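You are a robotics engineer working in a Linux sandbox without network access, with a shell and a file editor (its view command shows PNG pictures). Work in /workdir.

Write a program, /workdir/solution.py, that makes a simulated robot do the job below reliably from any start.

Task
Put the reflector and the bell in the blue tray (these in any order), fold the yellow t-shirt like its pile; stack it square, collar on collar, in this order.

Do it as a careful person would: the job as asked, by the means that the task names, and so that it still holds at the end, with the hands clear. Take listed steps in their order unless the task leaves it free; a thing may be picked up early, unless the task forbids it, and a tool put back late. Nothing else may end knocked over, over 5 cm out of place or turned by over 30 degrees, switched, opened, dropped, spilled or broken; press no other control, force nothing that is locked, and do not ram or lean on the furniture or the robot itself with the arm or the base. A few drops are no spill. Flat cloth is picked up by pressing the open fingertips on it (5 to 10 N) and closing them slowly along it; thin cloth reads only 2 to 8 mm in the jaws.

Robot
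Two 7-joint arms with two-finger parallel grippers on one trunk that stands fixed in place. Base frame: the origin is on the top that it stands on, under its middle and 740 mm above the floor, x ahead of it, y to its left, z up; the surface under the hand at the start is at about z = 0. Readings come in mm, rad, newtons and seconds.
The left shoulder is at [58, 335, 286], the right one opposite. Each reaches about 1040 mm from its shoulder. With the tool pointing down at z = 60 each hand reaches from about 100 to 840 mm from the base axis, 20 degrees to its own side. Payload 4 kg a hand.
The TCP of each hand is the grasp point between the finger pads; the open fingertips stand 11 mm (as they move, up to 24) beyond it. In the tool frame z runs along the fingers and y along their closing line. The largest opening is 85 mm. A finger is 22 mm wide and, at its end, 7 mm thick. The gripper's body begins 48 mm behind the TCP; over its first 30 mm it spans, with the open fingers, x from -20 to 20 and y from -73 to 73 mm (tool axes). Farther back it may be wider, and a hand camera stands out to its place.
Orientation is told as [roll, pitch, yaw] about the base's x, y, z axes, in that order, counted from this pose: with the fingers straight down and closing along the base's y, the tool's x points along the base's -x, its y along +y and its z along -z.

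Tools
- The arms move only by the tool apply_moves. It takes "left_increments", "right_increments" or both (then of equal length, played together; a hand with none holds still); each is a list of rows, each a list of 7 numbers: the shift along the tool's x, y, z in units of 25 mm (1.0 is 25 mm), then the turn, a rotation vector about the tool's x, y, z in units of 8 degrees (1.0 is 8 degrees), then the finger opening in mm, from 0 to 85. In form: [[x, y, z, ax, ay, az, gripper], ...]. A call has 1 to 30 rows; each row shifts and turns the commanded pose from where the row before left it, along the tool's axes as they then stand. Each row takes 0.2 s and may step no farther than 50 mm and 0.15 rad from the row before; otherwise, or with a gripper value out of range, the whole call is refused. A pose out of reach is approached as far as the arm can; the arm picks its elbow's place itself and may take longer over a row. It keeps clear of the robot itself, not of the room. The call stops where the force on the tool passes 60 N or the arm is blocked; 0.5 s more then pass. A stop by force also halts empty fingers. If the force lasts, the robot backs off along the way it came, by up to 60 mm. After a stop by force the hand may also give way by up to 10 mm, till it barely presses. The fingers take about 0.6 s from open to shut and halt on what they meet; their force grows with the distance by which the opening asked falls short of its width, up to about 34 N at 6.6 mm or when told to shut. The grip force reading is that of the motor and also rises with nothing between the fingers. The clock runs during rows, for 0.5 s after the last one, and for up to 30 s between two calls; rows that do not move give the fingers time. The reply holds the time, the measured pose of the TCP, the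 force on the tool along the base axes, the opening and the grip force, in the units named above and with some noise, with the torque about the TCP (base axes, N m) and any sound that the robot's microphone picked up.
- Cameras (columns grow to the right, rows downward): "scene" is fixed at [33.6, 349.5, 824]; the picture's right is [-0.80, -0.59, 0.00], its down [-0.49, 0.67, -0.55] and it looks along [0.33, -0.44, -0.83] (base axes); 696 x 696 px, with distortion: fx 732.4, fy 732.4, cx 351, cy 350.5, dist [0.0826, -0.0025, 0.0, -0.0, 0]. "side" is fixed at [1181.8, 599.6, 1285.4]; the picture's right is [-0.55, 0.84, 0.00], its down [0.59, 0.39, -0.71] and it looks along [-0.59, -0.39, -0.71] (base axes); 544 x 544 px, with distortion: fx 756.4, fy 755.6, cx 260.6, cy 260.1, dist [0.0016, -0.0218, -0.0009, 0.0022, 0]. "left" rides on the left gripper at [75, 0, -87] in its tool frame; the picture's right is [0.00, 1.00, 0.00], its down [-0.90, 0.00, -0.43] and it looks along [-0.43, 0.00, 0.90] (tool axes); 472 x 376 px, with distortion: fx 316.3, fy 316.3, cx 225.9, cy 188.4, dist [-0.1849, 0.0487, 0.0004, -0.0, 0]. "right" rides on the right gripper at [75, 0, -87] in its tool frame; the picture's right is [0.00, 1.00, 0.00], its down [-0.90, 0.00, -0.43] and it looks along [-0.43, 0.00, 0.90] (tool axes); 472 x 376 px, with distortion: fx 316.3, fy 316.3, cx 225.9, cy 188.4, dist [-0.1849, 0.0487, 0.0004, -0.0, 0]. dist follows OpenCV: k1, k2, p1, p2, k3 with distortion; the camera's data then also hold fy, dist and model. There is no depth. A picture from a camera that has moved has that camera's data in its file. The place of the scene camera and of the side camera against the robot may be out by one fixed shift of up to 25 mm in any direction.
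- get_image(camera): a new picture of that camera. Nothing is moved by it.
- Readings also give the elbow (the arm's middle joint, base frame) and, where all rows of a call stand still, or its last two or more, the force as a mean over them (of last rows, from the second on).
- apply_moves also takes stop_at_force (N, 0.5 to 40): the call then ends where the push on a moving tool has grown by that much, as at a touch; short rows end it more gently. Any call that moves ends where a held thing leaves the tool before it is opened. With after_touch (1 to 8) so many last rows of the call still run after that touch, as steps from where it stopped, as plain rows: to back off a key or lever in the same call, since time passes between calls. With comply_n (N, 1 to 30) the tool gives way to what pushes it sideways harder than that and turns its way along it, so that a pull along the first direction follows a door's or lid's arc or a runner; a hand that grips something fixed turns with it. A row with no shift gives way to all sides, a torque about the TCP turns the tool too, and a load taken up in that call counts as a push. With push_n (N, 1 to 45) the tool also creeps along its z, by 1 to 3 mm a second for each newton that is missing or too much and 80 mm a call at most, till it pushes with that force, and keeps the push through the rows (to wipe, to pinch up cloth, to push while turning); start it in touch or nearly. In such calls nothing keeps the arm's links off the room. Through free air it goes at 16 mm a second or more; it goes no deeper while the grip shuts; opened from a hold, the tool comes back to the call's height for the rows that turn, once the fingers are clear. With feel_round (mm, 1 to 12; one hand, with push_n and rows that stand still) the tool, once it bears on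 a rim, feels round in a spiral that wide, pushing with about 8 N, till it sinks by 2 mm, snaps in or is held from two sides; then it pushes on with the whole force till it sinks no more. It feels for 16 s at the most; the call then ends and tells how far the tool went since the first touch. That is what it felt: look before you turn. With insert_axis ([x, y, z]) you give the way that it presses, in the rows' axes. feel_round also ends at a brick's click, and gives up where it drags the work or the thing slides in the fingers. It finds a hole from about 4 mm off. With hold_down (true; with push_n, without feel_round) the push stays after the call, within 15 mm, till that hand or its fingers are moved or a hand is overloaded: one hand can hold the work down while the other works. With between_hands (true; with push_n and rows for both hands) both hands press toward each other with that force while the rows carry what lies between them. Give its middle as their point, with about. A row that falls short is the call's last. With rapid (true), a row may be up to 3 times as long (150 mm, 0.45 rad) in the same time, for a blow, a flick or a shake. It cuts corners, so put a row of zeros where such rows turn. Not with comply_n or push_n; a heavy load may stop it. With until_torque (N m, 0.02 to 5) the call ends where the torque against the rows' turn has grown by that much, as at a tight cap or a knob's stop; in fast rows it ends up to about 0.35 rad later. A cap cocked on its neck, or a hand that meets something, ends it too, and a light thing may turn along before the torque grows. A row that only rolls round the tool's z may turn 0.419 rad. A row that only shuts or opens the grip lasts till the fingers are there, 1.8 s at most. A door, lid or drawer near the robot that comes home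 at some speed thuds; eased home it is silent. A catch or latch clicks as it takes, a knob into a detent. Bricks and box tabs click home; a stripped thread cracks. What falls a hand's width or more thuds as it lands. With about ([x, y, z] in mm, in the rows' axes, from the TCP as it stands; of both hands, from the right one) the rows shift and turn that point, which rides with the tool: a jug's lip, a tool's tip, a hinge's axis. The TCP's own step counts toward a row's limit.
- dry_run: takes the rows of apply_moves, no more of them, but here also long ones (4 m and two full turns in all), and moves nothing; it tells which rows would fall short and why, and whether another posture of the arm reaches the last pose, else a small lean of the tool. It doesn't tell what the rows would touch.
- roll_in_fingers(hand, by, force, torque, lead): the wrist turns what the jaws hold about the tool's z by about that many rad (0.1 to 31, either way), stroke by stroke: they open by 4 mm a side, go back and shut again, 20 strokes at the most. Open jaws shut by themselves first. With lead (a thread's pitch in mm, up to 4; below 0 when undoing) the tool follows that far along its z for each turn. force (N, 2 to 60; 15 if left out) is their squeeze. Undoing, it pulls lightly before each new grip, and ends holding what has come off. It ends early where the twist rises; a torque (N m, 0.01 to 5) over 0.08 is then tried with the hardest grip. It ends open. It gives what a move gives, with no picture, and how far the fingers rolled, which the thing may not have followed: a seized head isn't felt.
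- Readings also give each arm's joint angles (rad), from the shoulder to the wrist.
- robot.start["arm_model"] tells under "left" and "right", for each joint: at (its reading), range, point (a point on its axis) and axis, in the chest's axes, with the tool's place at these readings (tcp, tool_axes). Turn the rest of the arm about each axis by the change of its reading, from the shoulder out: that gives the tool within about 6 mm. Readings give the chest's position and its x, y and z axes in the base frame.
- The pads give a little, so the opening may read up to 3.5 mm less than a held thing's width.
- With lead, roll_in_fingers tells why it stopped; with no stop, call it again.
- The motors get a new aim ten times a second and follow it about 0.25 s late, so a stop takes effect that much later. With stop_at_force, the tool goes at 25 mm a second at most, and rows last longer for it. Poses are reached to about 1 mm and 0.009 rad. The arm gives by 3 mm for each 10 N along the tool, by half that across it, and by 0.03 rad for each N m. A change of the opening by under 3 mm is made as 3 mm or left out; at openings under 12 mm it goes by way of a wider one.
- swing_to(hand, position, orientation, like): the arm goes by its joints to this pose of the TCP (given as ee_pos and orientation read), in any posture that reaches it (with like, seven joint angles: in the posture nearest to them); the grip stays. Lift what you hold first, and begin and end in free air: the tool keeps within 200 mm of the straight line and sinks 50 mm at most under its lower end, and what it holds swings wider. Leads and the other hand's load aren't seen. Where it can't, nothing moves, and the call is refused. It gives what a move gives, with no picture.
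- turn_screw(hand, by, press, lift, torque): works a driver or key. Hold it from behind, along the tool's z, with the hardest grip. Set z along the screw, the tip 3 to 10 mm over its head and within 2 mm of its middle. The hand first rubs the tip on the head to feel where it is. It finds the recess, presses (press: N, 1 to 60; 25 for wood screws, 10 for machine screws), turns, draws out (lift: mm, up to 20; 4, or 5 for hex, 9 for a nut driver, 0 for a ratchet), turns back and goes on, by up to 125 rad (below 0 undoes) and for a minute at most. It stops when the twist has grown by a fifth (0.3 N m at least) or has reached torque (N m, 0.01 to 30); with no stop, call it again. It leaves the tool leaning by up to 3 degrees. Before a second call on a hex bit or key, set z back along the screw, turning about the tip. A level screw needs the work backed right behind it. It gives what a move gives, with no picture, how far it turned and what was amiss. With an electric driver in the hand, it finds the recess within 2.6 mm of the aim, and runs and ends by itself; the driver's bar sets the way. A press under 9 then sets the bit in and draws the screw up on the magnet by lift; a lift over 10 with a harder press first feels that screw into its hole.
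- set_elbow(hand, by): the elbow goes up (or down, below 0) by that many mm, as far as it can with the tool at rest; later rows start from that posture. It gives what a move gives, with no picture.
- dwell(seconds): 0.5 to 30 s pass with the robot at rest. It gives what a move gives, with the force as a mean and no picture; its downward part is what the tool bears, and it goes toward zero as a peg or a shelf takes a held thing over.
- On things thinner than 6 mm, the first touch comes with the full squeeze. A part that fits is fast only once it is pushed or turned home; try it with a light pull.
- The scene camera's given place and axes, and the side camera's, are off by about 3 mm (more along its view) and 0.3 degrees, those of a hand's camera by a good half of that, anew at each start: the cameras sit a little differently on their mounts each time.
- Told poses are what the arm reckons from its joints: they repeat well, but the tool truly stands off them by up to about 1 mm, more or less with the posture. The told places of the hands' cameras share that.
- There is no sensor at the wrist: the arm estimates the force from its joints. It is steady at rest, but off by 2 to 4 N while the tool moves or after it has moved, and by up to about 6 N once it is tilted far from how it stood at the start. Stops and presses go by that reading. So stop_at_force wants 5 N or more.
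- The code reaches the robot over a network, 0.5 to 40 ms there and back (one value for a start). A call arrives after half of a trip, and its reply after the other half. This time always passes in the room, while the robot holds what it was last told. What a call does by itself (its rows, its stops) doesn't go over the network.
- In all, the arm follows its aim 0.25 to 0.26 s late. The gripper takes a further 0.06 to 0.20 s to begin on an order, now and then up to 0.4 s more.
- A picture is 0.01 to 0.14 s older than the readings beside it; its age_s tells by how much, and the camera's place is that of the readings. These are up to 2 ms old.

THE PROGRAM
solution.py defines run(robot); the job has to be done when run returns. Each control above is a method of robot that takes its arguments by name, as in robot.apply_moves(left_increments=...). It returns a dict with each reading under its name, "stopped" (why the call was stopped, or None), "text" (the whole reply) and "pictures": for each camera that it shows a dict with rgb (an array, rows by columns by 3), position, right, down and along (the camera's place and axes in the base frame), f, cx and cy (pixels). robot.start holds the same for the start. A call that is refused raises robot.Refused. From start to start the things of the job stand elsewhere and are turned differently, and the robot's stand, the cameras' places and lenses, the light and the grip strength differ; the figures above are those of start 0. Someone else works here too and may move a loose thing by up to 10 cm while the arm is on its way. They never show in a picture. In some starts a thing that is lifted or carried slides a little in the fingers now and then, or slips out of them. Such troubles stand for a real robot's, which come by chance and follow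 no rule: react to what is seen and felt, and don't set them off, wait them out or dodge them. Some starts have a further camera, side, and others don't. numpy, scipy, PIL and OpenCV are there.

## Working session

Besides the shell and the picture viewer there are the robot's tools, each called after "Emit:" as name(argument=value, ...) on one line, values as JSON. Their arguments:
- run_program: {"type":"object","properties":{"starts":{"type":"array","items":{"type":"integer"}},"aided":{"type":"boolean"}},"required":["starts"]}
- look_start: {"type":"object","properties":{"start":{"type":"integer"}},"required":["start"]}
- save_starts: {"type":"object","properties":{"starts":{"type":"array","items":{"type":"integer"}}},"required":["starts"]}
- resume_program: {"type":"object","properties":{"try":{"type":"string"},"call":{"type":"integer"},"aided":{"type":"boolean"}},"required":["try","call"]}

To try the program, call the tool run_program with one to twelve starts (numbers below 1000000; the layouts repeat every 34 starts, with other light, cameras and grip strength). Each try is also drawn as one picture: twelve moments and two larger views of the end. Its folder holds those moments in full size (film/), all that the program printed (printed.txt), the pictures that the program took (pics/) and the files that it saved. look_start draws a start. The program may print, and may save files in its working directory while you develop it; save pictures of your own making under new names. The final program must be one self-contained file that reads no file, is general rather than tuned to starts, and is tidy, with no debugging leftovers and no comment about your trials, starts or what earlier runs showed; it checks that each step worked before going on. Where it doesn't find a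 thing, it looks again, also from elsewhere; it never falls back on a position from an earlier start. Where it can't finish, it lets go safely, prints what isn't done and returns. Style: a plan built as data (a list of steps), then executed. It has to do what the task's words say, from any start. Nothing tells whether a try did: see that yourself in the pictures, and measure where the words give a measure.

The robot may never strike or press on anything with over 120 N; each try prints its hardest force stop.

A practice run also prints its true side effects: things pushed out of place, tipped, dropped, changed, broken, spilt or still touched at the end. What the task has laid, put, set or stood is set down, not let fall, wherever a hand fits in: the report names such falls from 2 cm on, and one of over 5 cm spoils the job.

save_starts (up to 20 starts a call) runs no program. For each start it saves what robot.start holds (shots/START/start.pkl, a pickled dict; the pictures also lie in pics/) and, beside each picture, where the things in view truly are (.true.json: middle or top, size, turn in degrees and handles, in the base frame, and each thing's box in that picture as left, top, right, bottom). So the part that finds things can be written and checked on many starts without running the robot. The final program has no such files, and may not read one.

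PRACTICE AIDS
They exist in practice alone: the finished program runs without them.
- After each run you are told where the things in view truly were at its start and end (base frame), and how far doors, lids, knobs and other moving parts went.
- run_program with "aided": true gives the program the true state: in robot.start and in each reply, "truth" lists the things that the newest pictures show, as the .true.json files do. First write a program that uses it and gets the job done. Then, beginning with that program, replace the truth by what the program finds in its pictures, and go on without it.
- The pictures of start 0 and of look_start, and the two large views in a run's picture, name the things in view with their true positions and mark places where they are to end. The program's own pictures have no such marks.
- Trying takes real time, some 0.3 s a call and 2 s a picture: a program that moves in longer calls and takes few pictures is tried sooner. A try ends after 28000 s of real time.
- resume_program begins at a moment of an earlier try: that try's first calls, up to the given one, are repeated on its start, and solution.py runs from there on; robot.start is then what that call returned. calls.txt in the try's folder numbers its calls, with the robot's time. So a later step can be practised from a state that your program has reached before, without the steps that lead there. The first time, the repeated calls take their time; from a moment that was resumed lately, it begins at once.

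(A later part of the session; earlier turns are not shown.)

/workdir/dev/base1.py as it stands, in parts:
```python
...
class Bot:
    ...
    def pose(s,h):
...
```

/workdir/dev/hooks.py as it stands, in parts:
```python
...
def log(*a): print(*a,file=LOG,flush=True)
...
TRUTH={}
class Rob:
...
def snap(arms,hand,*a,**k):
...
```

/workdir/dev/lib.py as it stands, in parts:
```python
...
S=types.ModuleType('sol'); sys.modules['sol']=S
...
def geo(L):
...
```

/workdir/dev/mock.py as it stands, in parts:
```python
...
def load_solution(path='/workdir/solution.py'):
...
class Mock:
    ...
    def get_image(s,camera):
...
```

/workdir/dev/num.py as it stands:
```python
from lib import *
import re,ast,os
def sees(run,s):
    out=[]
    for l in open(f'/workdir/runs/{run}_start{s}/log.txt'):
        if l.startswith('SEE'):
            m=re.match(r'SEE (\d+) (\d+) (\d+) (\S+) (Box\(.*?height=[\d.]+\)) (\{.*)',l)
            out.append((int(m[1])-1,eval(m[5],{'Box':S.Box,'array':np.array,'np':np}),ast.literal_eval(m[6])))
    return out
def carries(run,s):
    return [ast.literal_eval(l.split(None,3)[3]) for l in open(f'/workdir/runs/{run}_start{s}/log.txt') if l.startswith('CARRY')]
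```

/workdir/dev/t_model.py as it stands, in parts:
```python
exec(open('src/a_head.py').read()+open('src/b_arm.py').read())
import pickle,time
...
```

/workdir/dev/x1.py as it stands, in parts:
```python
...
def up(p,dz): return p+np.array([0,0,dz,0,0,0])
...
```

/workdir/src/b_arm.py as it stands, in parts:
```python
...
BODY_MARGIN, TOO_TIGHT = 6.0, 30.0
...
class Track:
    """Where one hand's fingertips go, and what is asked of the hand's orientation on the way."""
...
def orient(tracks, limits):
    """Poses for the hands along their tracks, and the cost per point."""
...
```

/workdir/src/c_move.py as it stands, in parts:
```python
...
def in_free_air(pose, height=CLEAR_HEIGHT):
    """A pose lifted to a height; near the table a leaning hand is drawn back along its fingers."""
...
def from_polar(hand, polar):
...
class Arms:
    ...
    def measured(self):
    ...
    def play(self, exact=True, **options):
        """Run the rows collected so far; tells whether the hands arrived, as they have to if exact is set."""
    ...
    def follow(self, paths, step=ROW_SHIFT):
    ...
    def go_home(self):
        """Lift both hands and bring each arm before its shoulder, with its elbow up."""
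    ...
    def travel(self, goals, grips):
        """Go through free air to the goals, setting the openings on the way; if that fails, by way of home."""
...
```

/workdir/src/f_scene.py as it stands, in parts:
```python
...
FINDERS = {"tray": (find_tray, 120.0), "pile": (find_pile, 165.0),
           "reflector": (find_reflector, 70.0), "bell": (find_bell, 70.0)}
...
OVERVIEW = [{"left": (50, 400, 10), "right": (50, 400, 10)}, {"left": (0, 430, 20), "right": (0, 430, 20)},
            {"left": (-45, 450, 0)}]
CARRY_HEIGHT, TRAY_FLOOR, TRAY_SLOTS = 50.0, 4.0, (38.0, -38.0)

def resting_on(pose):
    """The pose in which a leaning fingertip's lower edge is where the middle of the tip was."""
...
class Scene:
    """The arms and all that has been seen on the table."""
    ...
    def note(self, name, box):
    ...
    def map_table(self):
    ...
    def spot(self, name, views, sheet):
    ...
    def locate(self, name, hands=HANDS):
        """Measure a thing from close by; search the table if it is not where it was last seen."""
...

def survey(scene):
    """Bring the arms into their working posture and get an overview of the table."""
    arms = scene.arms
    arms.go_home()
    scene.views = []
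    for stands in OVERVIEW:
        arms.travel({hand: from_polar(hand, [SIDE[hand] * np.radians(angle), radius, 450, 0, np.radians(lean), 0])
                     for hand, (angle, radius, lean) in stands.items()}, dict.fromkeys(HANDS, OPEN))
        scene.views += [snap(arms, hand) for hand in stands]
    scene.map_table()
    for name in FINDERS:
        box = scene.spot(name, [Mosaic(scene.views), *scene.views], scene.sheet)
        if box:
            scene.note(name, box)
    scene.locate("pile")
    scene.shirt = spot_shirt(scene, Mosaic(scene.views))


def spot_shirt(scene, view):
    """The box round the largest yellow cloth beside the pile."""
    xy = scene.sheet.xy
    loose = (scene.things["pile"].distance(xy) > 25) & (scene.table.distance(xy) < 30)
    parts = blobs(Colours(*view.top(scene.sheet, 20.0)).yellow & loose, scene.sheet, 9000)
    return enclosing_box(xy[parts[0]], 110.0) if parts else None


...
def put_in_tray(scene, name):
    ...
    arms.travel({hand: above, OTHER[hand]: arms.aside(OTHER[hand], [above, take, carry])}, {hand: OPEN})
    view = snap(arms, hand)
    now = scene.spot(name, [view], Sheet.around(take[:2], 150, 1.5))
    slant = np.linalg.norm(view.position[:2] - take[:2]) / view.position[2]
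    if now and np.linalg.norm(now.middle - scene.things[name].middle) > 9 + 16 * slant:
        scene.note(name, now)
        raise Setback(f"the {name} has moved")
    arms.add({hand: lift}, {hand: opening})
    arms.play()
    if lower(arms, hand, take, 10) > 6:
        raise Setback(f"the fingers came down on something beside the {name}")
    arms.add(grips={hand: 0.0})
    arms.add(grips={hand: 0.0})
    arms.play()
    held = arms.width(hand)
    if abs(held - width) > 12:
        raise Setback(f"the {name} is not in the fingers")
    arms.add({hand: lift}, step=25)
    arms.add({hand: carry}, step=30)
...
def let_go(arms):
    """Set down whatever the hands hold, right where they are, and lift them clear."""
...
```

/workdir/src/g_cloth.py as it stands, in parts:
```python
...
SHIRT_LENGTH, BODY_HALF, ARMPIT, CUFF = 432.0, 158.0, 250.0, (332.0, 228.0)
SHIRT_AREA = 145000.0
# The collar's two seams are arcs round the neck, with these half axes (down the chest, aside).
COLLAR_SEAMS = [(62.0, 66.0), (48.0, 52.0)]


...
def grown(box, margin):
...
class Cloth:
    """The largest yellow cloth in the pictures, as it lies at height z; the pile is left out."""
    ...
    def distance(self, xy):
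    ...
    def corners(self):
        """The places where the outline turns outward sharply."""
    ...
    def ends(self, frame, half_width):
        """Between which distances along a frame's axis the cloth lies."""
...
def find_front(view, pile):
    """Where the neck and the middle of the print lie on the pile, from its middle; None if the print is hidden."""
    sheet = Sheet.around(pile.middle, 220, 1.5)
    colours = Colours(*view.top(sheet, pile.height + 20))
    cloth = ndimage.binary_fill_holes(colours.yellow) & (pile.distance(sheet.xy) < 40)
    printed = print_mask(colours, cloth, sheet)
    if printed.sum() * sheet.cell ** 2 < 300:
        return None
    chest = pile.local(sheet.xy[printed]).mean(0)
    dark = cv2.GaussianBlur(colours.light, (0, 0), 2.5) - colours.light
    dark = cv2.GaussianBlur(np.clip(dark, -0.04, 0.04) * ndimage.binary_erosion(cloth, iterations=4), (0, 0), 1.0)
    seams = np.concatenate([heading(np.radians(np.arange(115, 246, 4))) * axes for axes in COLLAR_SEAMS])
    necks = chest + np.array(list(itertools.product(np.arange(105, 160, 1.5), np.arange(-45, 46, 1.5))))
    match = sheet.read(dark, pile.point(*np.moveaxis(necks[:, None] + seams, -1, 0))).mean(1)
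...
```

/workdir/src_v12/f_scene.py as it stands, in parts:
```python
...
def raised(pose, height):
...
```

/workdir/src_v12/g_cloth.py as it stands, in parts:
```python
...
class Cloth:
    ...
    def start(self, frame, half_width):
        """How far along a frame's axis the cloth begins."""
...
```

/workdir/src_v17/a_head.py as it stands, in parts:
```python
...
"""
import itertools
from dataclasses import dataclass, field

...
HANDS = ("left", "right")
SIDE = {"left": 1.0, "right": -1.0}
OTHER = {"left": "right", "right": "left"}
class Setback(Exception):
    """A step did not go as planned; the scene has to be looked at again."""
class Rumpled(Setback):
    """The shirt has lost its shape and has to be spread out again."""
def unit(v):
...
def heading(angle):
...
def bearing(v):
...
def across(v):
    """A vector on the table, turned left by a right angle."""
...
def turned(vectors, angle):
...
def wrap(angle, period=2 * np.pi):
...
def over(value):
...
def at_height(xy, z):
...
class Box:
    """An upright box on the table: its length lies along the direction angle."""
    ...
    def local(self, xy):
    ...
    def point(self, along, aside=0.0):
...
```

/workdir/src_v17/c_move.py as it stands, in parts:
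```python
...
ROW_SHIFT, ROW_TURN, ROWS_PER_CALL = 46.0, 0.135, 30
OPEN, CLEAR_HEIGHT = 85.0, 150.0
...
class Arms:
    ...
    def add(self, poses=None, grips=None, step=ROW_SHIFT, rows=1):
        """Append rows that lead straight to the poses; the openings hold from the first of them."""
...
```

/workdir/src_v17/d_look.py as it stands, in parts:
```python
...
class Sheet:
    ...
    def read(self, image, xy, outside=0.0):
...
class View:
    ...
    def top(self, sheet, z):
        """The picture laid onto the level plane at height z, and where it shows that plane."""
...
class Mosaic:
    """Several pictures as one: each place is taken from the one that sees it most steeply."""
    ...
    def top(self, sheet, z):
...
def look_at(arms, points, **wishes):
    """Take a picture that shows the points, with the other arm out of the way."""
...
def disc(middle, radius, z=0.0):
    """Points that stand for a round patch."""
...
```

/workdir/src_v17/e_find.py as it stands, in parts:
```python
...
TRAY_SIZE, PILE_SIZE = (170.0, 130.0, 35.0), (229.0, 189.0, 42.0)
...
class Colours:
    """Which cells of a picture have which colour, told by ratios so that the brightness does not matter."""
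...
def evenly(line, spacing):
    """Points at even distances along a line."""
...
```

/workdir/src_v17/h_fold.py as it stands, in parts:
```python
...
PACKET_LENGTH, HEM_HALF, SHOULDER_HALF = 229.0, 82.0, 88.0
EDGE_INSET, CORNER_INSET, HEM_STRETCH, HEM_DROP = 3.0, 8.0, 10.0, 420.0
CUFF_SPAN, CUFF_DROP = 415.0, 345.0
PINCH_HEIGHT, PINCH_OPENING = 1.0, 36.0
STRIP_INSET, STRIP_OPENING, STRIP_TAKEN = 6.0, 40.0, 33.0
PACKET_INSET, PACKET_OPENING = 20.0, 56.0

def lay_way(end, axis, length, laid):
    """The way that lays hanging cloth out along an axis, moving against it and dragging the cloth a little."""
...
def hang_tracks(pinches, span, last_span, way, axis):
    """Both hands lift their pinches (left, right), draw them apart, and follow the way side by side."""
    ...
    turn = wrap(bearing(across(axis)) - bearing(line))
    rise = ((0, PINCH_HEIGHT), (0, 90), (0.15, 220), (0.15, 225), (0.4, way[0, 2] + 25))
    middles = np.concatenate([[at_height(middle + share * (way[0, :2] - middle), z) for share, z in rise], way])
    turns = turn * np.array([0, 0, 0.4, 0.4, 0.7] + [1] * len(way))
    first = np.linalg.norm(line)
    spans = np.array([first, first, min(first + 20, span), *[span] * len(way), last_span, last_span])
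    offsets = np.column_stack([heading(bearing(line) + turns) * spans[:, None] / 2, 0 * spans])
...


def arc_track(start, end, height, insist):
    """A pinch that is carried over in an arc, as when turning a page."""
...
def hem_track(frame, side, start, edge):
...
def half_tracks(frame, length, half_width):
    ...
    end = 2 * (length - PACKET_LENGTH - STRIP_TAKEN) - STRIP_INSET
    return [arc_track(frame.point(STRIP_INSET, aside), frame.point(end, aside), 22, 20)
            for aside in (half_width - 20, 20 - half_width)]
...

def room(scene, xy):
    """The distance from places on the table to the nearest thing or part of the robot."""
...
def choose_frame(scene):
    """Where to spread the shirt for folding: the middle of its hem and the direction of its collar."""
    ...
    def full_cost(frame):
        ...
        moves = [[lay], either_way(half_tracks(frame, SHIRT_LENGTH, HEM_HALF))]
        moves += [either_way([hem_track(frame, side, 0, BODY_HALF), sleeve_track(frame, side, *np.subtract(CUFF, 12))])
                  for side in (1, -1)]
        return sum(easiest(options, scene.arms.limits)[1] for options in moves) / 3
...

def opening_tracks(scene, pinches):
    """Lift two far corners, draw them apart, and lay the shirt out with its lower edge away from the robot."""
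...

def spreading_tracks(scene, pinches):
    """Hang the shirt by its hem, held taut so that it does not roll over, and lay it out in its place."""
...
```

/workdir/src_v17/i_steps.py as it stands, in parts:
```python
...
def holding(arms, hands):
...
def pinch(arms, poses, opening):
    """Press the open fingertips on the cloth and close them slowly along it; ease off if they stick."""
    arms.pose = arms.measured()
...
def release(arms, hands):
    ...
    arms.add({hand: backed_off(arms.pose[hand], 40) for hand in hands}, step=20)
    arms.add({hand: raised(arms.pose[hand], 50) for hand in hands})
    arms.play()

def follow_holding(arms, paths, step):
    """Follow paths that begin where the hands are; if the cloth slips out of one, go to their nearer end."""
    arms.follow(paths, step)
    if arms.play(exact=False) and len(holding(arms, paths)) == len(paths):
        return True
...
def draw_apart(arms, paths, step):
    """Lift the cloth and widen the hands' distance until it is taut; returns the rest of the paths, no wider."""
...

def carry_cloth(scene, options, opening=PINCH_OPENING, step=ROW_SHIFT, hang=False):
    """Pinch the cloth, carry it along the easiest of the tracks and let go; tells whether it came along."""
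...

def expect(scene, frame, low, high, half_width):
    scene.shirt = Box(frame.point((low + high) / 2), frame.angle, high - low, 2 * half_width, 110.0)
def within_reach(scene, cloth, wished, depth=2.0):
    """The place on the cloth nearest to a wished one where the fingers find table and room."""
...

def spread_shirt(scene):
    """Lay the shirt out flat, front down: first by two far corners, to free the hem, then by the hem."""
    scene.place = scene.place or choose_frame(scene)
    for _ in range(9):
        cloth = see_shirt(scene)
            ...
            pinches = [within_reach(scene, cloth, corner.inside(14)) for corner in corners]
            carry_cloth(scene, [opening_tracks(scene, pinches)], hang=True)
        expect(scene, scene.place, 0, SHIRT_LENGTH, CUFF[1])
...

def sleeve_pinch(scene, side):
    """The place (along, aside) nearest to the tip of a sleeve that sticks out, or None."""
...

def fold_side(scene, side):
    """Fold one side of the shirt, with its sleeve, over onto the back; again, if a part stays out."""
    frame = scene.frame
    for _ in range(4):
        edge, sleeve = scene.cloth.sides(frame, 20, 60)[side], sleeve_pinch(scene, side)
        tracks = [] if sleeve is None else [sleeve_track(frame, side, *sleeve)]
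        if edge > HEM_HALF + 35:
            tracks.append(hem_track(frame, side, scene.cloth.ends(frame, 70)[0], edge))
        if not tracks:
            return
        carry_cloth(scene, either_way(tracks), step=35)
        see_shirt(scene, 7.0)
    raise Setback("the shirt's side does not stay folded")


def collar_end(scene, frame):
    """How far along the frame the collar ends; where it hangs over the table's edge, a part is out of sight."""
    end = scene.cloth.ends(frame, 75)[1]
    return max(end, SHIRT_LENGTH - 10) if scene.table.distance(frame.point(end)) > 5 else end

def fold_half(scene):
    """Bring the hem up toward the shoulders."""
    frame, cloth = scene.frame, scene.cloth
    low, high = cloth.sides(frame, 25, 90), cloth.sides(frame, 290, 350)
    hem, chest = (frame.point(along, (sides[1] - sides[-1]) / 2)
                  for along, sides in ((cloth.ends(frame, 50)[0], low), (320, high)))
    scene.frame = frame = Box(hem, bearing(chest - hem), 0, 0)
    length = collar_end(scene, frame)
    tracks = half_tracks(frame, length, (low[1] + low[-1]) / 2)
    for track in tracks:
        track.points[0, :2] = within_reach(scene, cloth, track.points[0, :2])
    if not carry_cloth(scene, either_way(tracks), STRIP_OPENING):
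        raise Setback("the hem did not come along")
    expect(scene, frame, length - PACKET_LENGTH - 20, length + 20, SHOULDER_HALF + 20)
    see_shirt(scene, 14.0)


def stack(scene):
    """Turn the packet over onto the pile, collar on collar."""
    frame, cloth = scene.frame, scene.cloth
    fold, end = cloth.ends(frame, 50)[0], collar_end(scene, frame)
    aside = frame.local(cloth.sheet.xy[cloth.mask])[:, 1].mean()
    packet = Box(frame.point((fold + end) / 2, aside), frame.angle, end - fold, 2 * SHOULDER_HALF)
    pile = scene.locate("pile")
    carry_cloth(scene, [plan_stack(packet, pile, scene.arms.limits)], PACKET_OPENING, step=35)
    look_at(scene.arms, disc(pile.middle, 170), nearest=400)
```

View /workdir/view/m.jpg

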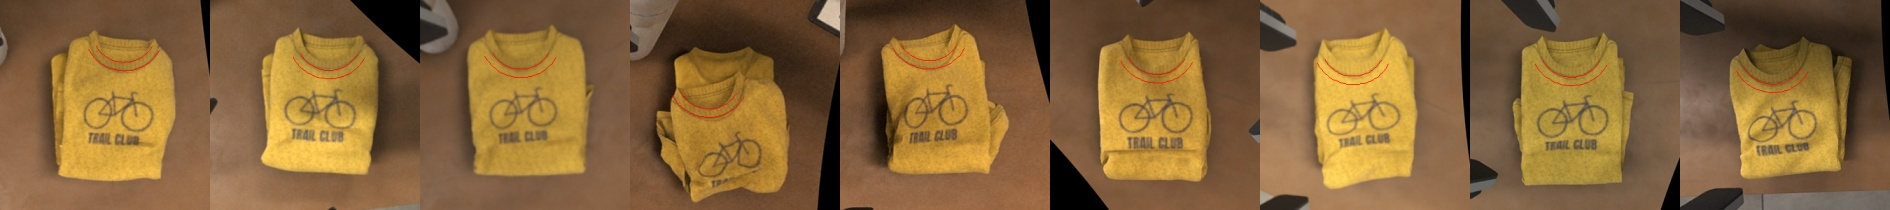

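```bash
cd /workdir; python3 - <<'E'
def sub(f,a,b):
    s=open('src/'+f).read(); assert s.count(a)==1,(f,a,s.count(a)); open('src/'+f,'w').write(s.replace(a,b))
def between(f,a,b,new):
    s=open('src/'+f).read(); i=s.index(a); j=s.index(b,i) if b else len(s); open('src/'+f,'w').write(s[:i]+new+s[j:])
sub('g_cloth.py',"# The collar's two seams are arcs round the neck, with these half axes (down the chest, aside).\nCOLLAR_SEAMS = [(62.0, 66.0), (48.0, 52.0)]\n",
 "# The collar's seam is an arc round the neck, with these half axes (down the chest, aside).\nCOLLAR_SEAM, NECK_TO_PRINT = (60.0, 55.0), 146.0\n")
between('g_cloth.py','    seams = np.concat',None,'''    seam = heading(np.radians(np.arange(115, 246, 3))) * COLLAR_SEAM
    necks = chest + np.array(list(itertools.product(NECK_TO_PRINT + np.arange(-18, 19, 1.5), np.arange(-45, 46, 1.5))))
    match = sheet.read(dark, pile.point(*np.moveaxis(necks[:, None] + seam, -1, 0))).mean(1)
    return necks[match.argmax()], chest
''')
# ---- tracks
sub('h_fold.py','PACKET_INSET, PACKET_OPENING = 20.0, 56.0','PACKET_INSET, PACKET_OPENING, PACKET_GRIP = 20.0, 56.0, 42.0')
sub('h_fold.py','EDGE_INSET, CORNER_INSET, HEM_STRETCH, HEM_DROP = 3.0, 8.0, 10.0, 420.0\nCUFF_SPAN, CUFF_DROP = 415.0, 345.0',
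 'EDGE_INSET, CORNER_INSET, HEM_STRETCH, HEM_DROP = 3.0, 8.0, 10.0, 420.0\nCUFF_SPAN, CUFF_DROP, SHOULDER_DROP = 415.0, 345.0, 400.0\nFLAP_SHIFT = 8.0    # both sides are put down this far to the left of their mirror images')
between('h_fold.py','    rise = ((0, PINCH','    turns = turn *','''    lifted = 0.3 * middle + 0.7 * way[1, :2]
    rise = ((middle, PINCH_HEIGHT), (middle, 90), (lifted, 220), (lifted, 225), ((lifted + way[0, :2]) / 2, way[0, 2] + 25))
    middles = np.concatenate([[at_height(xy, z) for xy, z in rise], way])
''')
sub('h_fold.py','*[span] * len(way), last_span, last_span])','*[span] * 4, *[last_span] * 3])')
between('h_fold.py','def arc_track','def room(','''def arc_track(start, end, height, insist, lean=0.0, drawback=0.0):
    """A pinch that is carried over in an arc, as when turning a page; a lean at the end lays the held edge forward."""
    angles = np.linspace(0, np.pi, 5)
    xy = start + np.outer(1 - np.cos(angles), end - start) / 2
    z = np.linspace(PINCH_HEIGHT, height, 5) + 0.375 * np.linalg.norm(end - start) * np.sin(angles)
    leans = np.outer([0, 0, 0, lean, lean], unit(start - end))
    return Track(np.column_stack([xy, z]), bearing(end - start), insist, 25, leans=leans, drawback=drawback)


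def either_way(tracks):
    """The ways to share one or two tracks out to the hands."""
    return [dict(zip(hands, tracks)) for hands in (HANDS, HANDS[::-1])]


def easiest(options, limits):
    """The paths for the best of several sets of tracks, and their cost."""
    rated = [(*orient(tracks, limits), max(track.drawback for track in tracks.values())) for tracks in options]
    return min(rated, key=lambda result: result[1] + result[2])[:2]


def side_track(frame, side, along, aside, line, drawback=0.0):
    """The arc that mirrors a place on one side of the shirt in a line along it."""
    end = side * (2 * line - aside) + FLAP_SHIFT
    return arc_track(frame.point(along, side * aside), frame.point(along, end), 12, 10, drawback=drawback)


def hem_tracks(frame, side, start, edge):
    """Arcs for the side's edge: best from the hem's corner, else from farther up."""
    return [side_track(frame, side, start + 15 + farther, edge - EDGE_INSET, HEM_HALF + 8, farther / 10)
            for farther in (0, 25, 50)]


def sleeve_track(frame, side, along, aside):
    """A sleeve that does not lie stretched out has slack, and so is drawn farther over."""
    return side_track(frame, side, along, aside, SHOULDER_HALF + 12 - np.clip(CUFF[1] - aside, 0, 45) / 4)


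def half_tracks(frame, length, half_width):
    """The arcs that bring the hem of the narrow strip up toward the shoulders; the pinches take up some cloth."""
    end = 2 * (length - PACKET_LENGTH - STRIP_TAKEN) - STRIP_INSET
    return [arc_track(frame.point(STRIP_INSET, aside), frame.point(end, aside), 22, 20, lean=0.5)
            for aside in (half_width - 20, 20 - half_width)]


def transfer_tracks(packet, goal, flip, short):
    """Lift the packet by its fold, hang it over the goal's collar end, or short of it, and lay it front up.

    The boxes point to the collar, and their height is that of the surface under the packet.
    """
    length = packet.length - PACKET_INSET
    lifts = [(PACKET_INSET, 4), (55, 110), (150, length + 50)]
    touch = packet.length / 2 - short
    end = min(touch - length + 5, PACKET_INSET + 5 - packet.length / 2)
    lay = [(-60, length + 35), (touch - 40, length + 30), (touch, length + 8), (touch - 12, length - 25),
           (end + 0.62 * length, 0.68 * length), (end + 0.25 * length, 0.33 * length), (end, 14)]
    turns = wrap(goal.angle + flip * np.pi - packet.angle) * np.repeat([0, 1], [len(lifts), len(lay)])
    leans = np.outer(np.arange(len(turns)) >= len(turns) - 2, 0.5 * heading(goal.angle))
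    tracks = {}
    for hand in HANDS:
        aside = PACKET_GRIP * SIDE[hand] * np.sign(np.cos(packet.angle))
        points = [at_height(packet.point(along - packet.length / 2, aside), packet.height + z) for along, z in lifts]
        points += [at_height(goal.point(along, -aside if flip else aside), goal.height + z) for along, z in lay]
        tracks[hand] = Track(np.array(points), packet.angle, 60, 15, turns, leans, rolls=2.0, drawback=short / 2)
    return tracks


''')
sub('h_fold.py','either_way([hem_track(frame, side, 0, BODY_HALF), sleeve_track(frame, side, *np.subtract(CUFF, 12))])\n                  for side in (1, -1)]',
 'either_way([hem_tracks(frame, side, 0, BODY_HALF)[1], sleeve_track(frame, side, *np.subtract(CUFF, 12))])\n                  for side in (1, -1)]')
between('h_fold.py','def opening_tracks','def spreading_tracks','''def opening_tracks(scene, pinches, span, drop):
    """Lift two corners, draw them apart, and lay the shirt out in a free lane, its lower edge away from the robot."""
    frame = scene.place
    far = next(along for along in range(390, 0, -10) if along < 240
               or scene.table.distance(frame.point(along, np.array([BODY_HALF, -BODY_HALF]))).max() < -55)
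    near = max(far - drop, 50)
    lane = np.arange(near - 10, near + 190, 20)
    left, right = (next(aside for aside in range(140, 300, 8) if aside > 270
                        or room(scene, frame.point(lane, side * aside)).min() < 35) for side in (1, -1))
    last = min(span, left + right)
    offset = np.clip(0, last / 2 - right, left - last / 2)
    way = lay_way(frame.point(near, offset), heading(frame.angle), drop, far - near)
    return hang_tracks(pinches, span, last, way, heading(frame.angle))


''')
# ---- steps
sub('i_steps.py','''            arms.play()
    return len(holding(arms, poses)) == len(poses)
''','''            arms.play()
    return holding(arms, poses)
''')
sub('i_steps.py','''close them slowly along it; ease off if they stick."""''','''close them slowly along it; returns the hands that hold it."""''')
sub('i_steps.py','''    arms.add({hand: raised(arms.pose[hand], 50) for hand in hands})
    arms.play()''','''    arms.add({hand: in_free_air(arms.pose[hand], arms.pose[hand][2] + 50) for hand in hands})
    arms.play()''')
sub('i_steps.py','''    arms.follow(paths, step)
    if arms.play(exact=False) and len(holding(arms, paths)) == len(paths):''','''    held = holding(arms, paths)
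    arms.follow(paths, step)
    if arms.play(exact=False) and holding(arms, paths) == held:''')
between('i_steps.py','def carry_cloth','def expect(','''def carry_cloth(scene, options, opening=PINCH_OPENING, step=ROW_SHIFT, hang=False, enough=2):
    """Pinch the cloth, carry it along the easiest of the tracks and let go; tells whether it came along."""
    arms = scene.arms
    paths, cost = easiest(options, arms.limits)
    if cost > TOO_TIGHT:
        raise Setback("the shirt is out of reach")
    for path in paths.values():
        path[0] = resting_on(path[0])
    goals = {hand: in_free_air(raised(path[0], 20), path[0, 2] + 70) for hand, path in paths.items()}
    resting = {OTHER[hand]: arms.aside(OTHER[hand], paths[hand]) for hand in paths if len(paths) == 1}
    arms.travel({**resting, **goals}, dict.fromkeys(paths, opening))
    scene.cloth = None
    carried = len(pinch(arms, {hand: path[0] for hand, path in paths.items()}, opening)) >= min(enough, len(paths))
    if carried:
        rest = draw_apart(arms, paths, step) if hang else paths
        carried = rest is not None and follow_holding(arms, rest, step)
    scene.held = [arms.pose[hand][:2] for hand in paths]
    release(arms, paths)
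    return carried


def see_shirt(scene, z=5.0):
    """Look at the shirt where it is expected, and from elsewhere until all of its outline has been seen."""
    views, attempts = [], iter(range(5))
    while scene.cloth is None:
        if next(attempts, None) is None:
            raise Setback("the shirt is not in sight")
        if scene.shirt is None:
            survey(scene)
            continue
        outline = grown(scene.shirt, 25).corners()
        points = evenly(np.concatenate([outline, outline[:1]]), 90)
        points = scene.shirt.middle + 0.9 * (points - scene.shirt.middle)
        try:
            views.append(look_at(scene.arms, np.column_stack([points, 0 * points[:, 0]]), nearest=400, avoid=views))
            cloth = Cloth(views, scene.shirt.middle, z, scene.things["pile"])
        except Setback:
            scene.shirt = None
            continue
        scene.shirt = cloth.box
        if cloth.hidden < 10 or len(views) > 2:
            scene.cloth = cloth
    return scene.cloth


''')
between('i_steps.py','def spread_shirt','    for _ in range(9)','''def transfer(scene, packet, goal, flip, enough=2):
    """Carry the packet to a place, and note whether it lies on the pile then; tells whether all went as planned."""
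    options = [transfer_tracks(packet, goal, flip, short) for short in (-25, 0, 25)]
    carried = carry_cloth(scene, options, PACKET_OPENING, step=35, enough=enough)
    on_pile = scene.things["pile"].distance(np.mean(scene.held, 0)) < 20
    scene.stacked = Box(goal.middle, goal.angle, packet.length, packet.width, goal.height) if carried else packet
    if not on_pile:
        scene.stacked = None
    return carried


def take_off_pile(scene):
    """Bring the packet back to the table, and let it fall open by lifting its shoulders."""
    place = scene.place
    if not transfer(scene, scene.stacked, Box(place.point(220), place.angle + np.pi, 0, 0), flip=False, enough=1):
        scene.shirt = scene.stacked = None
        return
    expect(scene, place, 90, 350, 110)
    cloth = see_shirt(scene, 14.0)
    along = place.local(cloth.edge)[:, 0].min() + 28
    pinches = [within_reach(scene, cloth, place.point(along, 68 * SIDE[hand]), 6) for hand in HANDS]
    span = np.linalg.norm(pinches[0] - pinches[1]) + 8
    carry_cloth(scene, [opening_tracks(scene, pinches, span, SHOULDER_DROP)], hang=True)
    expect(scene, place, 0, SHIRT_LENGTH, BODY_HALF)


def spread_shirt(scene):
    """Lay the shirt out flat, front down: first by two far corners, to free the hem, then by the hem."""
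    scene.place = scene.place or choose_frame(scene)
    if scene.stacked:
        take_off_pile(scene)
''')
sub('i_steps.py','[opening_tracks(scene, pinches)]','[opening_tracks(scene, pinches, CUFF_SPAN, CUFF_DROP)]')
between('i_steps.py','def fold_side','def collar_end','''def fold_side(scene, side):
    """Fold one side of the shirt, with its sleeve, over onto the back; again, if a part stays out."""
    frame = scene.frame
    for _ in range(4):
        cloth = see_shirt(scene, 7.0)
        edge, sleeve = cloth.sides(frame, 20, 60)[side], sleeve_pinch(scene, side)
        sleeves = [] if sleeve is None else [sleeve_track(frame, side, *sleeve)]
        if edge > HEM_HALF + 35:
            hems = hem_tracks(frame, side, cloth.ends(frame, 70)[0], edge)
            carry_cloth(scene, [shared for hem in hems for shared in either_way(sleeves + [hem])], step=35)
        elif sleeves:
            carry_cloth(scene, either_way(sleeves), step=35)
        else:
            return
    raise Rumpled("the shirt's side does not stay folded")


''')
between('i_steps.py','def fold_half',None,'''def fold_half(scene):
    """Bring the hem up toward the shoulders."""
    frame, cloth = scene.frame, see_shirt(scene, 7.0)
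    low, high = cloth.sides(frame, 25, 90), cloth.sides(frame, 290, 350)
    if not (135 < low[1] + low[-1] < 200 and 155 < high[1] + high[-1] < 208):
        raise Rumpled("the folded sides do not leave the width of the pile")
    hem, chest = (frame.point(along, (sides[1] - sides[-1]) / 2)
                  for along, sides in ((cloth.ends(frame, 50)[0], low), (320, high)))
    scene.frame = frame = Box(hem, bearing(chest - hem), 0, 0)
    length = collar_end(scene, frame)
    tracks = half_tracks(frame, length, (low[1] + low[-1]) / 2)
    for track in tracks:
        track.points[0, :2] = within_reach(scene, cloth, track.points[0, :2])
    if not carry_cloth(scene, either_way(tracks), STRIP_OPENING):
        raise Setback("the hem did not come along")
    expect(scene, frame, length - PACKET_LENGTH - 20, length + 20, SHOULDER_HALF + 20)


def stack(scene):
    """Turn the packet over onto the pile, collar on collar."""
    frame, cloth = scene.frame, see_shirt(scene, 14.0)
    fold, end = cloth.ends(frame, 50)[0], collar_end(scene, frame)
    aside = frame.local(cloth.sheet.xy[cloth.mask])[:, 1]
    if abs(end - fold - PILE_SIZE[0]) > 30 or np.ptp(aside) > PILE_SIZE[1] + 35:
        raise Rumpled("the packet does not have the size of the pile")
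    packet = Box(frame.point((fold + end) / 2, aside.mean()), frame.angle, end - fold, 2 * SHOULDER_HALF)
    if not transfer(scene, packet, scene.locate("pile"), flip=True) and not scene.stacked:
        raise Setback("the packet did not come along")


def inspect_stack(scene):
    """How far the shirt's neck and chest are off their places, and how far any part juts out over the pile."""
    pile = scene.things["pile"]
    views = [look_at(scene.arms, disc(pile.point(0, aside), 200), nearest=420) for aside in (60, -60)]
    fronts = [front for front in (find_front(view, pile) for view in views) if front]
    if not fronts:
        raise Rumpled("the shirt on the pile does not show its front")
    neck, chest = np.mean(fronts, 0) - [(pile.length / 2, 0), (pile.length / 2 - NECK_TO_PRINT, 0)]
    outline = Cloth(views, pile.middle, pile.height).edge
    return neck, chest, pile.distance(outline).max()


def square_up(scene):
    """Check that the shirt lies square on the pile; if it is only out of place, lift it and lay it anew."""
    for tries_left in (2, 1, 0):
        neck, chest, jut = inspect_stack(scene)
        if abs(neck[1]) < 17 and np.abs(chest).max() < 17 and jut < 16:
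            return
        if not tries_left:
            raise Rumpled("the shirt does not lie square on the pile")
        laid, pile = scene.stacked, scene.things["pile"]
        skew = (neck[1] - chest[1]) / NECK_TO_PRINT
        goal = Box(laid.middle - turned(chest * [0.7, 0.7], np.array(pile.angle)), laid.angle - 0.6 * skew, 0, 0, pile.height)
        if not transfer(scene, laid, goal, flip=False) and not scene.stacked:
            raise Rumpled("the shirt has come off the pile")


def keep_in_tray(scene):
    """Make sure that the small things have stayed in the tray."""
    for name in SMALL_THINGS:
        put_in_tray(scene, name)


def clear_hands(scene):
    scene.arms.go_home()
''')
open('src/j_plan.py','w').write('''# ---------------------------------------------------------------- the plan

@dataclass
class Step:
    aim: str
    action: callable
    arguments: tuple = ()
    needs_shape: bool = False   # whether the step builds on the shape that the shirt was given before


SPREAD = Step("spread the shirt out, front down", spread_shirt)
PLAN = [
    Step("look over the table", survey),
    *(Step(f"put the {name} in the tray", put_in_tray, (name,)) for name in SMALL_THINGS),
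    SPREAD,
    Step("fold the shirt's left side in", fold_side, (1,), needs_shape=True),
    Step("fold the shirt's right side in", fold_side, (-1,), needs_shape=True),
    Step("fold the shirt in half", fold_half, needs_shape=True),
    Step("stack the shirt on its pile", stack, needs_shape=True),
    Step("have the shirt lie square on its pile", square_up, needs_shape=True),
    Step("check the things in the tray", keep_in_tray),
    Step("take the hands clear", clear_hands),
]
TRIES_PER_STEP, FRESH_STARTS = 4, 4


def carry_out(scene, step):
    """Try a step until it has worked; returns what kept it from working, or None."""
    problem = None
    for _ in range(TRIES_PER_STEP):
        try:
            return step.action(scene, *step.arguments)
        except Setback as setback:
            problem = setback
        with contextlib.suppress(Setback):
            let_go(scene.arms)
        if isinstance(problem, Rumpled) and step.needs_shape:
            break
    return problem


def run(robot):
    scene, index, fresh_starts = Scene(robot), 0, 0
    while index < len(PLAN):
        step = PLAN[index]
        problem = carry_out(scene, step)
        if not problem:
            index += 1
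        elif step.needs_shape and fresh_starts < FRESH_STARTS:
            index, fresh_starts = PLAN.index(SPREAD), fresh_starts + 1
        else:
            print(f"Stopped, as {problem}. Not done:", "; ".join(step.aim for step in PLAN[index:-1]))
            with contextlib.suppress(Setback):
                clear_hands(scene)
            return
    print("The job is done.")
''')
sub('a_head.py','import itertools\n','import contextlib\nimport itertools\n')
sub('f_scene.py','CARRY_HEIGHT, TRAY_FLOOR','SMALL_THINGS = ("reflector", "bell")\nCARRY_HEIGHT, TRAY_FLOOR')
sub('i_steps.py','''        carry_cloth(scene, [opening_tracks(scene, pinches, CUFF_SPAN, CUFF_DROP)], hang=True)
''' if False else 'def sleeve_pinch','def sleeve_pinch')
E
cat > dev/x4.py <<'E'
PACKET_GRIP=(42.,56.)[VAR%2]
_see2=see_shirt
def see_shirt(scene,*a,**k): return scene.cloth or _see2(scene,*a,**k)
_fh=follow_holding
def shirt(): T=TRUTH.get('yellow t-shirt',{}); return {k:T.get(k) for k in ('neck','own_corners','top_z')}
def follow_holding(arms,paths,step):
    n=len(next(iter(paths.values())))
    if step!=35 or n!=10 or 'truth' not in arms.robot.start: return _fh(arms,paths,step)
    a=0
    for b in (2,4,6,9):
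        if not _fh(arms,{h:p[a:b+1] for h,p in paths.items()},step): log('LOSTAT',b); return False
        a=b
        if b==4: arms.add(rows=3); arms.play()
        if b in (2,4):
            for c in ('scene','side'):
                if c in arms.robot.start['pictures']: arms.robot.get_image(camera=c)
        arms.robot.get_image(camera='left'); log('HANG',arms.robot.n,b,{**shirt(),**{h:np.round(arms.measured()[h],2).tolist() for h in HANDS}})
    return True
_ins=inspect_stack; NI=[0]
def inspect_stack(scene):
    r=_ins(scene); NI[0]+=1; log('INSPECT',len(VIEWS),np.round(r[0]),np.round(r[1]),round(r[2]),shirt()); print('| neck',np.round(r[0]),'chest',np.round(r[1]),'jut',round(r[2]),end=' ')
    return r
_co=carry_out
def carry_out(scene,step):
    f=step.action
    def g(*a):
        try: return f(*a)
        except Setback as e: print('SETBACK',f.__name__,e); log('SETBACK',type(e).__name__,e); raise
    log('STEP',step.aim); return _co(scene,Step(step.aim,g,step.arguments,step.needs_shape))
_run=run
def run(robot):
    _run(Rob(robot)); log('END',len(VIEWS),TRUTH)
FRESH_STARTS=1
E
dev/build.sh dev/hooks.py dev/x4.py; cd dev; cat > replay.py <<'E'
# flow test: recorded cloth views, kinematic mock arms
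from lib import *
import mock, os, time
run,s=sys.argv[1:3]; os.makedirs('/tmp/m_start'+s,exist_ok=True); os.chdir('/tmp/m_start'+s)
V=views(run,s); idx=[int(l.split()[1])-1 for l in open(f'/workdir/runs/{run}_start{s}/log.txt') if l.startswith('SEE')]
M=mock.load_solution(); rob=M.Rob(mock.Mock(int(s),M)); sc=M.Scene(rob); g=geo(int(s)%34)
sc.table=M.Box(**g.table.__dict__); sc.fixed=[M.Box(**b.__dict__) for b in g.fixed]
for k,b in g.things.items(): sc.note(k,M.Box(**b.__dict__))
it=iter(idx+idx[-1:])
def see(scene,z=4.):
    if scene.cloth: return scene.cloth
    v=V[next(it)]; c=M.Cloth([v],np.array(v.truth['yellow t-shirt']['centre'][:2]),z,scene.things['pile']); scene.cloth=c; scene.shirt=c.box
    M.look_at(scene.arms,M.disc(c.box.middle,250),nearest=400); print('\nsee',c.area,round(time.process_time())); return c
M.see_shirt=see; M.Scene.locate=lambda self,n: self.things[n]
sc.arms.go_home()
M.spread_shirt(sc); M.fold_side(sc,1); M.fold_side(sc,-1); M.fold_half(sc); M.stack(sc)
import itertools; last=itertools.cycle(V[-2:]); sn=M.snap; M.snap=lambda *a: next(last)
try: M.square_up(sc)
except M.Setback as e: print(e)
M.snap=sn; M.take_off_pile(sc); print('time',sc.arms.reading['time'],time.process_time())
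os.system('grep CARRY log.txt | cut -c1-220')
E
OMP_NUM_THREADS=1 python3 replay.py 017 204
```

```text
1753 lines
CARRY 5 1.4 {'left': [233.0, 288.0, 1.0, 131.0, -15.0, 17.0, 247.0, 318.0, 10.0, 93.0, -16.0, 14.0], 'right': [333.0, 87.0, 1.0, -244.0, -7.0, 13.0, 184.0, -36.0, 10.0, -282.0, -28.0, 13.0]}
CARRY 14 0.6 {'left': [479.0, 231.0, 1.0, 85.0, 1.0, 7.0, 203.0, 273.0, 10.0, 78.0, -28.0, 13.0], 'right': [456.0, -55.0, 1.0, -95.0, 0.0, -0.0, 150.0, -26.0, 10.0, -99.0, -16.0, -5.0]}
CARRY 20 0.5 {'left': [504.0, 313.0, 1.0, 171.0, -0.0, 0.0, 464.0, 58.0, 12.0, 171.0, -0.0, 0.0], 'right': [181.0, 286.0, 1.0, -204.0, -14.0, 6.0, 162.0, 164.0, 12.0, -204.0, -14.0, 6.0]}
CARRY 26 0.4 {'left': [131.0, -15.0, 1.0, 171.0, -15.0, 2.0, 151.0, 110.0, 12.0, 173.0, -13.0, 17.0], 'right': [464.0, -96.0, 1.0, -189.0, -0.0, 0.0, 493.0, 87.0, 12.0, -189.0, -0.0, 0.0]}
CARRY 32 6.8 {'left': [149.0, 185.0, 1.0, 204.0, -34.0, -15.0, 486.0, 148.0, 22.0, 209.0, -40.0, -4.0], 'right': [135.0, 57.0, 1.0, -66.0, 3.0, -7.0, 472.0, 20.0, 22.0, -66.0, 3.0, -7.0]}
CARRY 42 6.6 {'left': [348.0, 141.0, 4.0, 249.0, -8.0, -21.0, 380.0, 466.0, 56.0, 228.0, -36.0, 5.0], 'right': [339.0, 57.0, 4.0, -66.0, -9.0, 21.0, 334.0, 395.0, 56.0, -93.0, 2.0, 30.0]}
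CARRY 60 3.6 {'left': [384.0, 463.0, 46.0, 237.0, -16.0, -25.0, 387.0, 454.0, 56.0, 237.0, -12.0, -19.0], 'right': [339.0, 393.0, 46.0, -123.0, 12.0, 19.0, 342.0, 384.0, 56.0, -129.0, -11.0, 35.0]}
CARRY 78 3.3 {'left': [392.0, 452.0, 46.0, 237.0, -16.0, -25.0, 395.0, 443.0, 56.0, 237.0, -12.0, -19.0], 'right': [346.0, 381.0, 46.0, -123.0, 12.0, 19.0, 349.0, 372.0, 56.0, -129.0, -11.0, 35.0]}
CARRY 96 4.0 {'left': [399.0, 440.0, 46.0, 237.0, -16.0, -25.0, 478.0, 113.0, 14.0, 266.0, -19.0, -43.0], 'right': [353.0, 370.0, 46.0, -123.0, 12.0, 19.0, 463.0, 30.0, 14.0, -104.0, -26.0, 21.0]}
CARRY 114 1.6 {'left': [361.0, 160.0, 1.0, 245.0, -16.0, -34.0, 224.0, 188.0, 10.0, 250.0, -28.0, -29.0], 'right': [338.0, 26.0, 1.0, -100.0, 0.0, -0.0, 199.0, 46.0, 10.0, -100.0, -15.0, 3.0]}

see 32248.0 9
[3.0, 3.0] 
see 100296.0 10
[3.0, 3.0] 
see 144844.0 11
[3.0, 3.0] 
see 109412.0 13
[3.0, 3.0] 
see 75324.0 16
[3.0, 3.0] 
see 40396.0 17
[3.0, 3.0] | neck [16. -8.] chest [18. -8.] jut 26 [3.0, 3.0] | neck [16. -8.] chest [18. -8.] jut 26 [3.0, 3.0] | neck [16. -8.] chest [18. -8.] jut 26 the shirt does not lie square on the pile
[3.0, 3.0] 
see 40396.0 27
[3.0, 3.0] time 227.10000000000008 28.322691179
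```

```bash
cd /workdir/dev; OMP_NUM_THREADS=1 python3 - <<'E'
from num import *
for s in (204,212,239,244,226,240,257,270):
    C=carries('017',s); fr=sees('017',s)[-1][1]
    c=[c for c in C if abs(c['left'][8]-22)<1][-1]
    print(s,round(np.degrees(fr.angle)),*[f"{h[0]} at {q[:2]} closing off {abs(S.wrap(q[3]-90-np.degrees(fr.angle),180)):.0f} lean {q[4:6]} -> {q[10:12]} |" for h,q in c.items()])
    c=C[-1]; print('      ',*[f"{h[0]} closing off {abs(S.wrap(q[3]-90-np.degrees(fr.angle),180)):.0f} lean {q[4:6]}" for h,q in c.items()])
E
```

```text
204 -6 l at [149.0, 185.0] closing off 45 lean [-35.0, -28.0] -> [-28.0, -38.0] | r at [135.0, 56.0] closing off 0 lean [-1.0, -7.0] -> [-1.0, -7.0] |
       l closing off 15 lean [-14.0, -35.0] r closing off 0 lean [0.0, -0.0]
212 -7 l at [142.0, 137.0] closing off 60 lean [-34.0, -15.0] -> [-34.0, -40.0] | r at [126.0, 0.0] closing off 15 lean [-3.0, -7.0] -> [-3.0, -7.0] |
       l closing off 15 lean [-14.0, -35.0] r closing off 0 lean [0.0, -0.0]
239 12 l at [171.0, 13.0] closing off 15 lean [0.0, 7.0] -> [0.0, 7.0] | r at [197.0, -113.0] closing off 45 lean [-31.0, 21.0] -> [-25.0, 31.0] |
       l closing off 15 lean [0.0, -0.0] r closing off 15 lean [-14.0, 27.0]
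244 -4 l at [149.0, -285.0] closing off 30 lean [-13.0, -19.0] -> [-1.0, -27.0] | r at [146.0, -396.0] closing off 0 lean [3.0, 37.0] -> [3.0, 37.0] |
       l closing off 15 lean [-7.0, -21.0] r closing off 0 lean [2.0, 22.0]
226 -4 l at [132.0, 352.0] closing off 60 lean [-34.0, -17.0] -> [-34.0, -17.0] | r at [119.0, 224.0] closing off 45 lean [-15.0, 17.0] -> [-15.0, 17.0] |
       l closing off 0 lean [-1.0, -22.0] r closing off 0 lean [1.0, 15.0]
240 -5 l at [71.0, 30.0] closing off 90 lean [-30.0, 3.0] -> [-31.0, -11.0] | r at [97.0, 153.0] closing off 0 lean [1.0, 7.0] -> [30.0, -3.0] |
       l closing off 30 lean [-17.0, -25.0] r closing off 30 lean [0.0, 0.0]
257 -13 l at [188.0, 169.0] closing off 45 lean [-26.0, -16.0] -> [-26.0, -16.0] | r at [160.0, 56.0] closing off 30 lean [2.0, -7.0] -> [2.0, -7.0] |
       l closing off 15 lean [-18.0, -33.0] r closing off 0 lean [0.0, -0.0]
270 -19 l at [89.0, 39.0] closing off 60 lean [-37.0, -7.0] -> [-37.0, -7.0] | r at [46.0, -86.0] closing off 75 lean [-37.0, 3.0] -> [-37.0, 15.0] |
       l closing off 15 lean [-21.0, -31.0] r closing off 0 lean [-5.0, -14.0]
```

```bash
cd /workdir; cat > dev/ed.py <<'E'
def sub(f,a,b):
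    f='/workdir/src/'+f; s=open(f).read(); assert s.count(a)==1,(f,a,s.count(a)); open(f,'w').write(s.replace(a,b))
def between(f,a,b,new):
    f='/workdir/src/'+f; s=open(f).read(); i=s.index(a); j=s.index(b,i) if b else len(s); open(f,'w').write(s[:i]+new+s[j:])
E
cd dev; python3 - <<'E'
from ed import *
sub('h_fold.py','''insist, lean=0.0, drawback=0.0):
    """A pinch that is carried over in an arc, as when turning a page; a lean at the end lays the held edge forward."""''','''insist, drawback=0.0):
    """A pinch that is carried over in an arc, as when turning a page."""''')
sub('h_fold.py','''    leans = np.outer([0, 0, 0, lean, lean], unit(start - end))
''','')
sub('h_fold.py','25, leans=leans, drawback','25, drawback')
sub('h_fold.py',', 22, 20, lean=0.5)',', 22, 20)')
between('i_steps.py','    on_pile = scene','    return carried','''    pile, (left, right) = scene.things["pile"], scene.held
    scene.stacked = None
    if pile.distance((left + right) / 2) < 20:
        axis = across(unit(left - right)) * -np.sign(np.cos(pile.angle))
        middle = (left + right) / 2 + (packet.length / 2 - FOLD_OVERHANG) * axis
        scene.shirt, scene.stacked = None, Box(middle, bearing(axis), packet.length, packet.width, pile.height)
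''')
sub('h_fold.py','FLAP_SHIFT = 8.0 ','FOLD_OVERHANG = 27.0    # how far the packet\'s fold lies behind the place where the fingers let go\nFLAP_SHIFT = 8.0     ')
between('f_scene.py','def survey','def spot_shirt','''def overview(scene):
    """Bring the arms into their working posture and take pictures of the whole table."""
    arms = scene.arms
    arms.go_home()
    scene.views = []
    for stands in OVERVIEW:
        arms.travel({hand: from_polar(hand, [SIDE[hand] * np.radians(angle), radius, 450, 0, np.radians(lean), 0])
                     for hand, (angle, radius, lean) in stands.items()}, dict.fromkeys(HANDS, OPEN))
        scene.views += [snap(arms, hand) for hand in stands]


def survey(scene):
    """Find the table and the things on it."""
    overview(scene)
    scene.map_table()
    for name in FINDERS:
        box = scene.spot(name, [Mosaic(scene.views), *scene.views], scene.sheet)
        if box:
            scene.note(name, box)
    scene.locate("pile")
    scene.shirt = spot_shirt(scene)


''')
sub('f_scene.py','def spot_shirt(scene, view):','def spot_shirt(scene):')
sub('f_scene.py','Colours(*view.top(scene.sheet, 20.0))','Colours(*Mosaic(scene.views).top(scene.sheet, 20.0))')
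sub('i_steps.py','''            survey(scene)
            continue''','''            overview(scene)
            scene.shirt = spot_shirt(scene)
            continue''')
E
cd ..; dev/build.sh dev/hooks.py dev/x4.py; cd dev; OMP_NUM_THREADS=1 python3 replay.py 017 239 | tail -22
```

```text
1761 lines

see 30964.0 11
[3.0, 3.0] 
see 86948.0 12
[3.0, 3.0] 
see 141536.0 13
[3.0, 3.0] 
see 109988.0 14
[3.0, 3.0] 
see 72196.0 16
[3.0, 3.0] 
see 41872.0 17
[3.0, 3.0] 
see 41872.0 18
[3.0, 3.0] Traceback (most recent call last):
  File "/workdir/dev/replay.py", line 16, in <module>
    M.spread_shirt(sc); M.fold_side(sc,1); M.fold_side(sc,-1); M.fold_half(sc); M.stack(sc)
    ~~~~~~~~~~~~~~^^^^
  File "/workdir/solution.py", line 1511, in spread_shirt
    cloth = see_shirt(scene)
  File "/workdir/dev/replay.py", line 12, in see
    v=V[next(it)]; c=M.Cloth([v],np.array(v.truth['yellow t-shirt']['centre'][:2]),z,scene.things['pile']); scene.cloth=c; scene.shirt=c.box
        ~~~~^^^^
StopIteration
```

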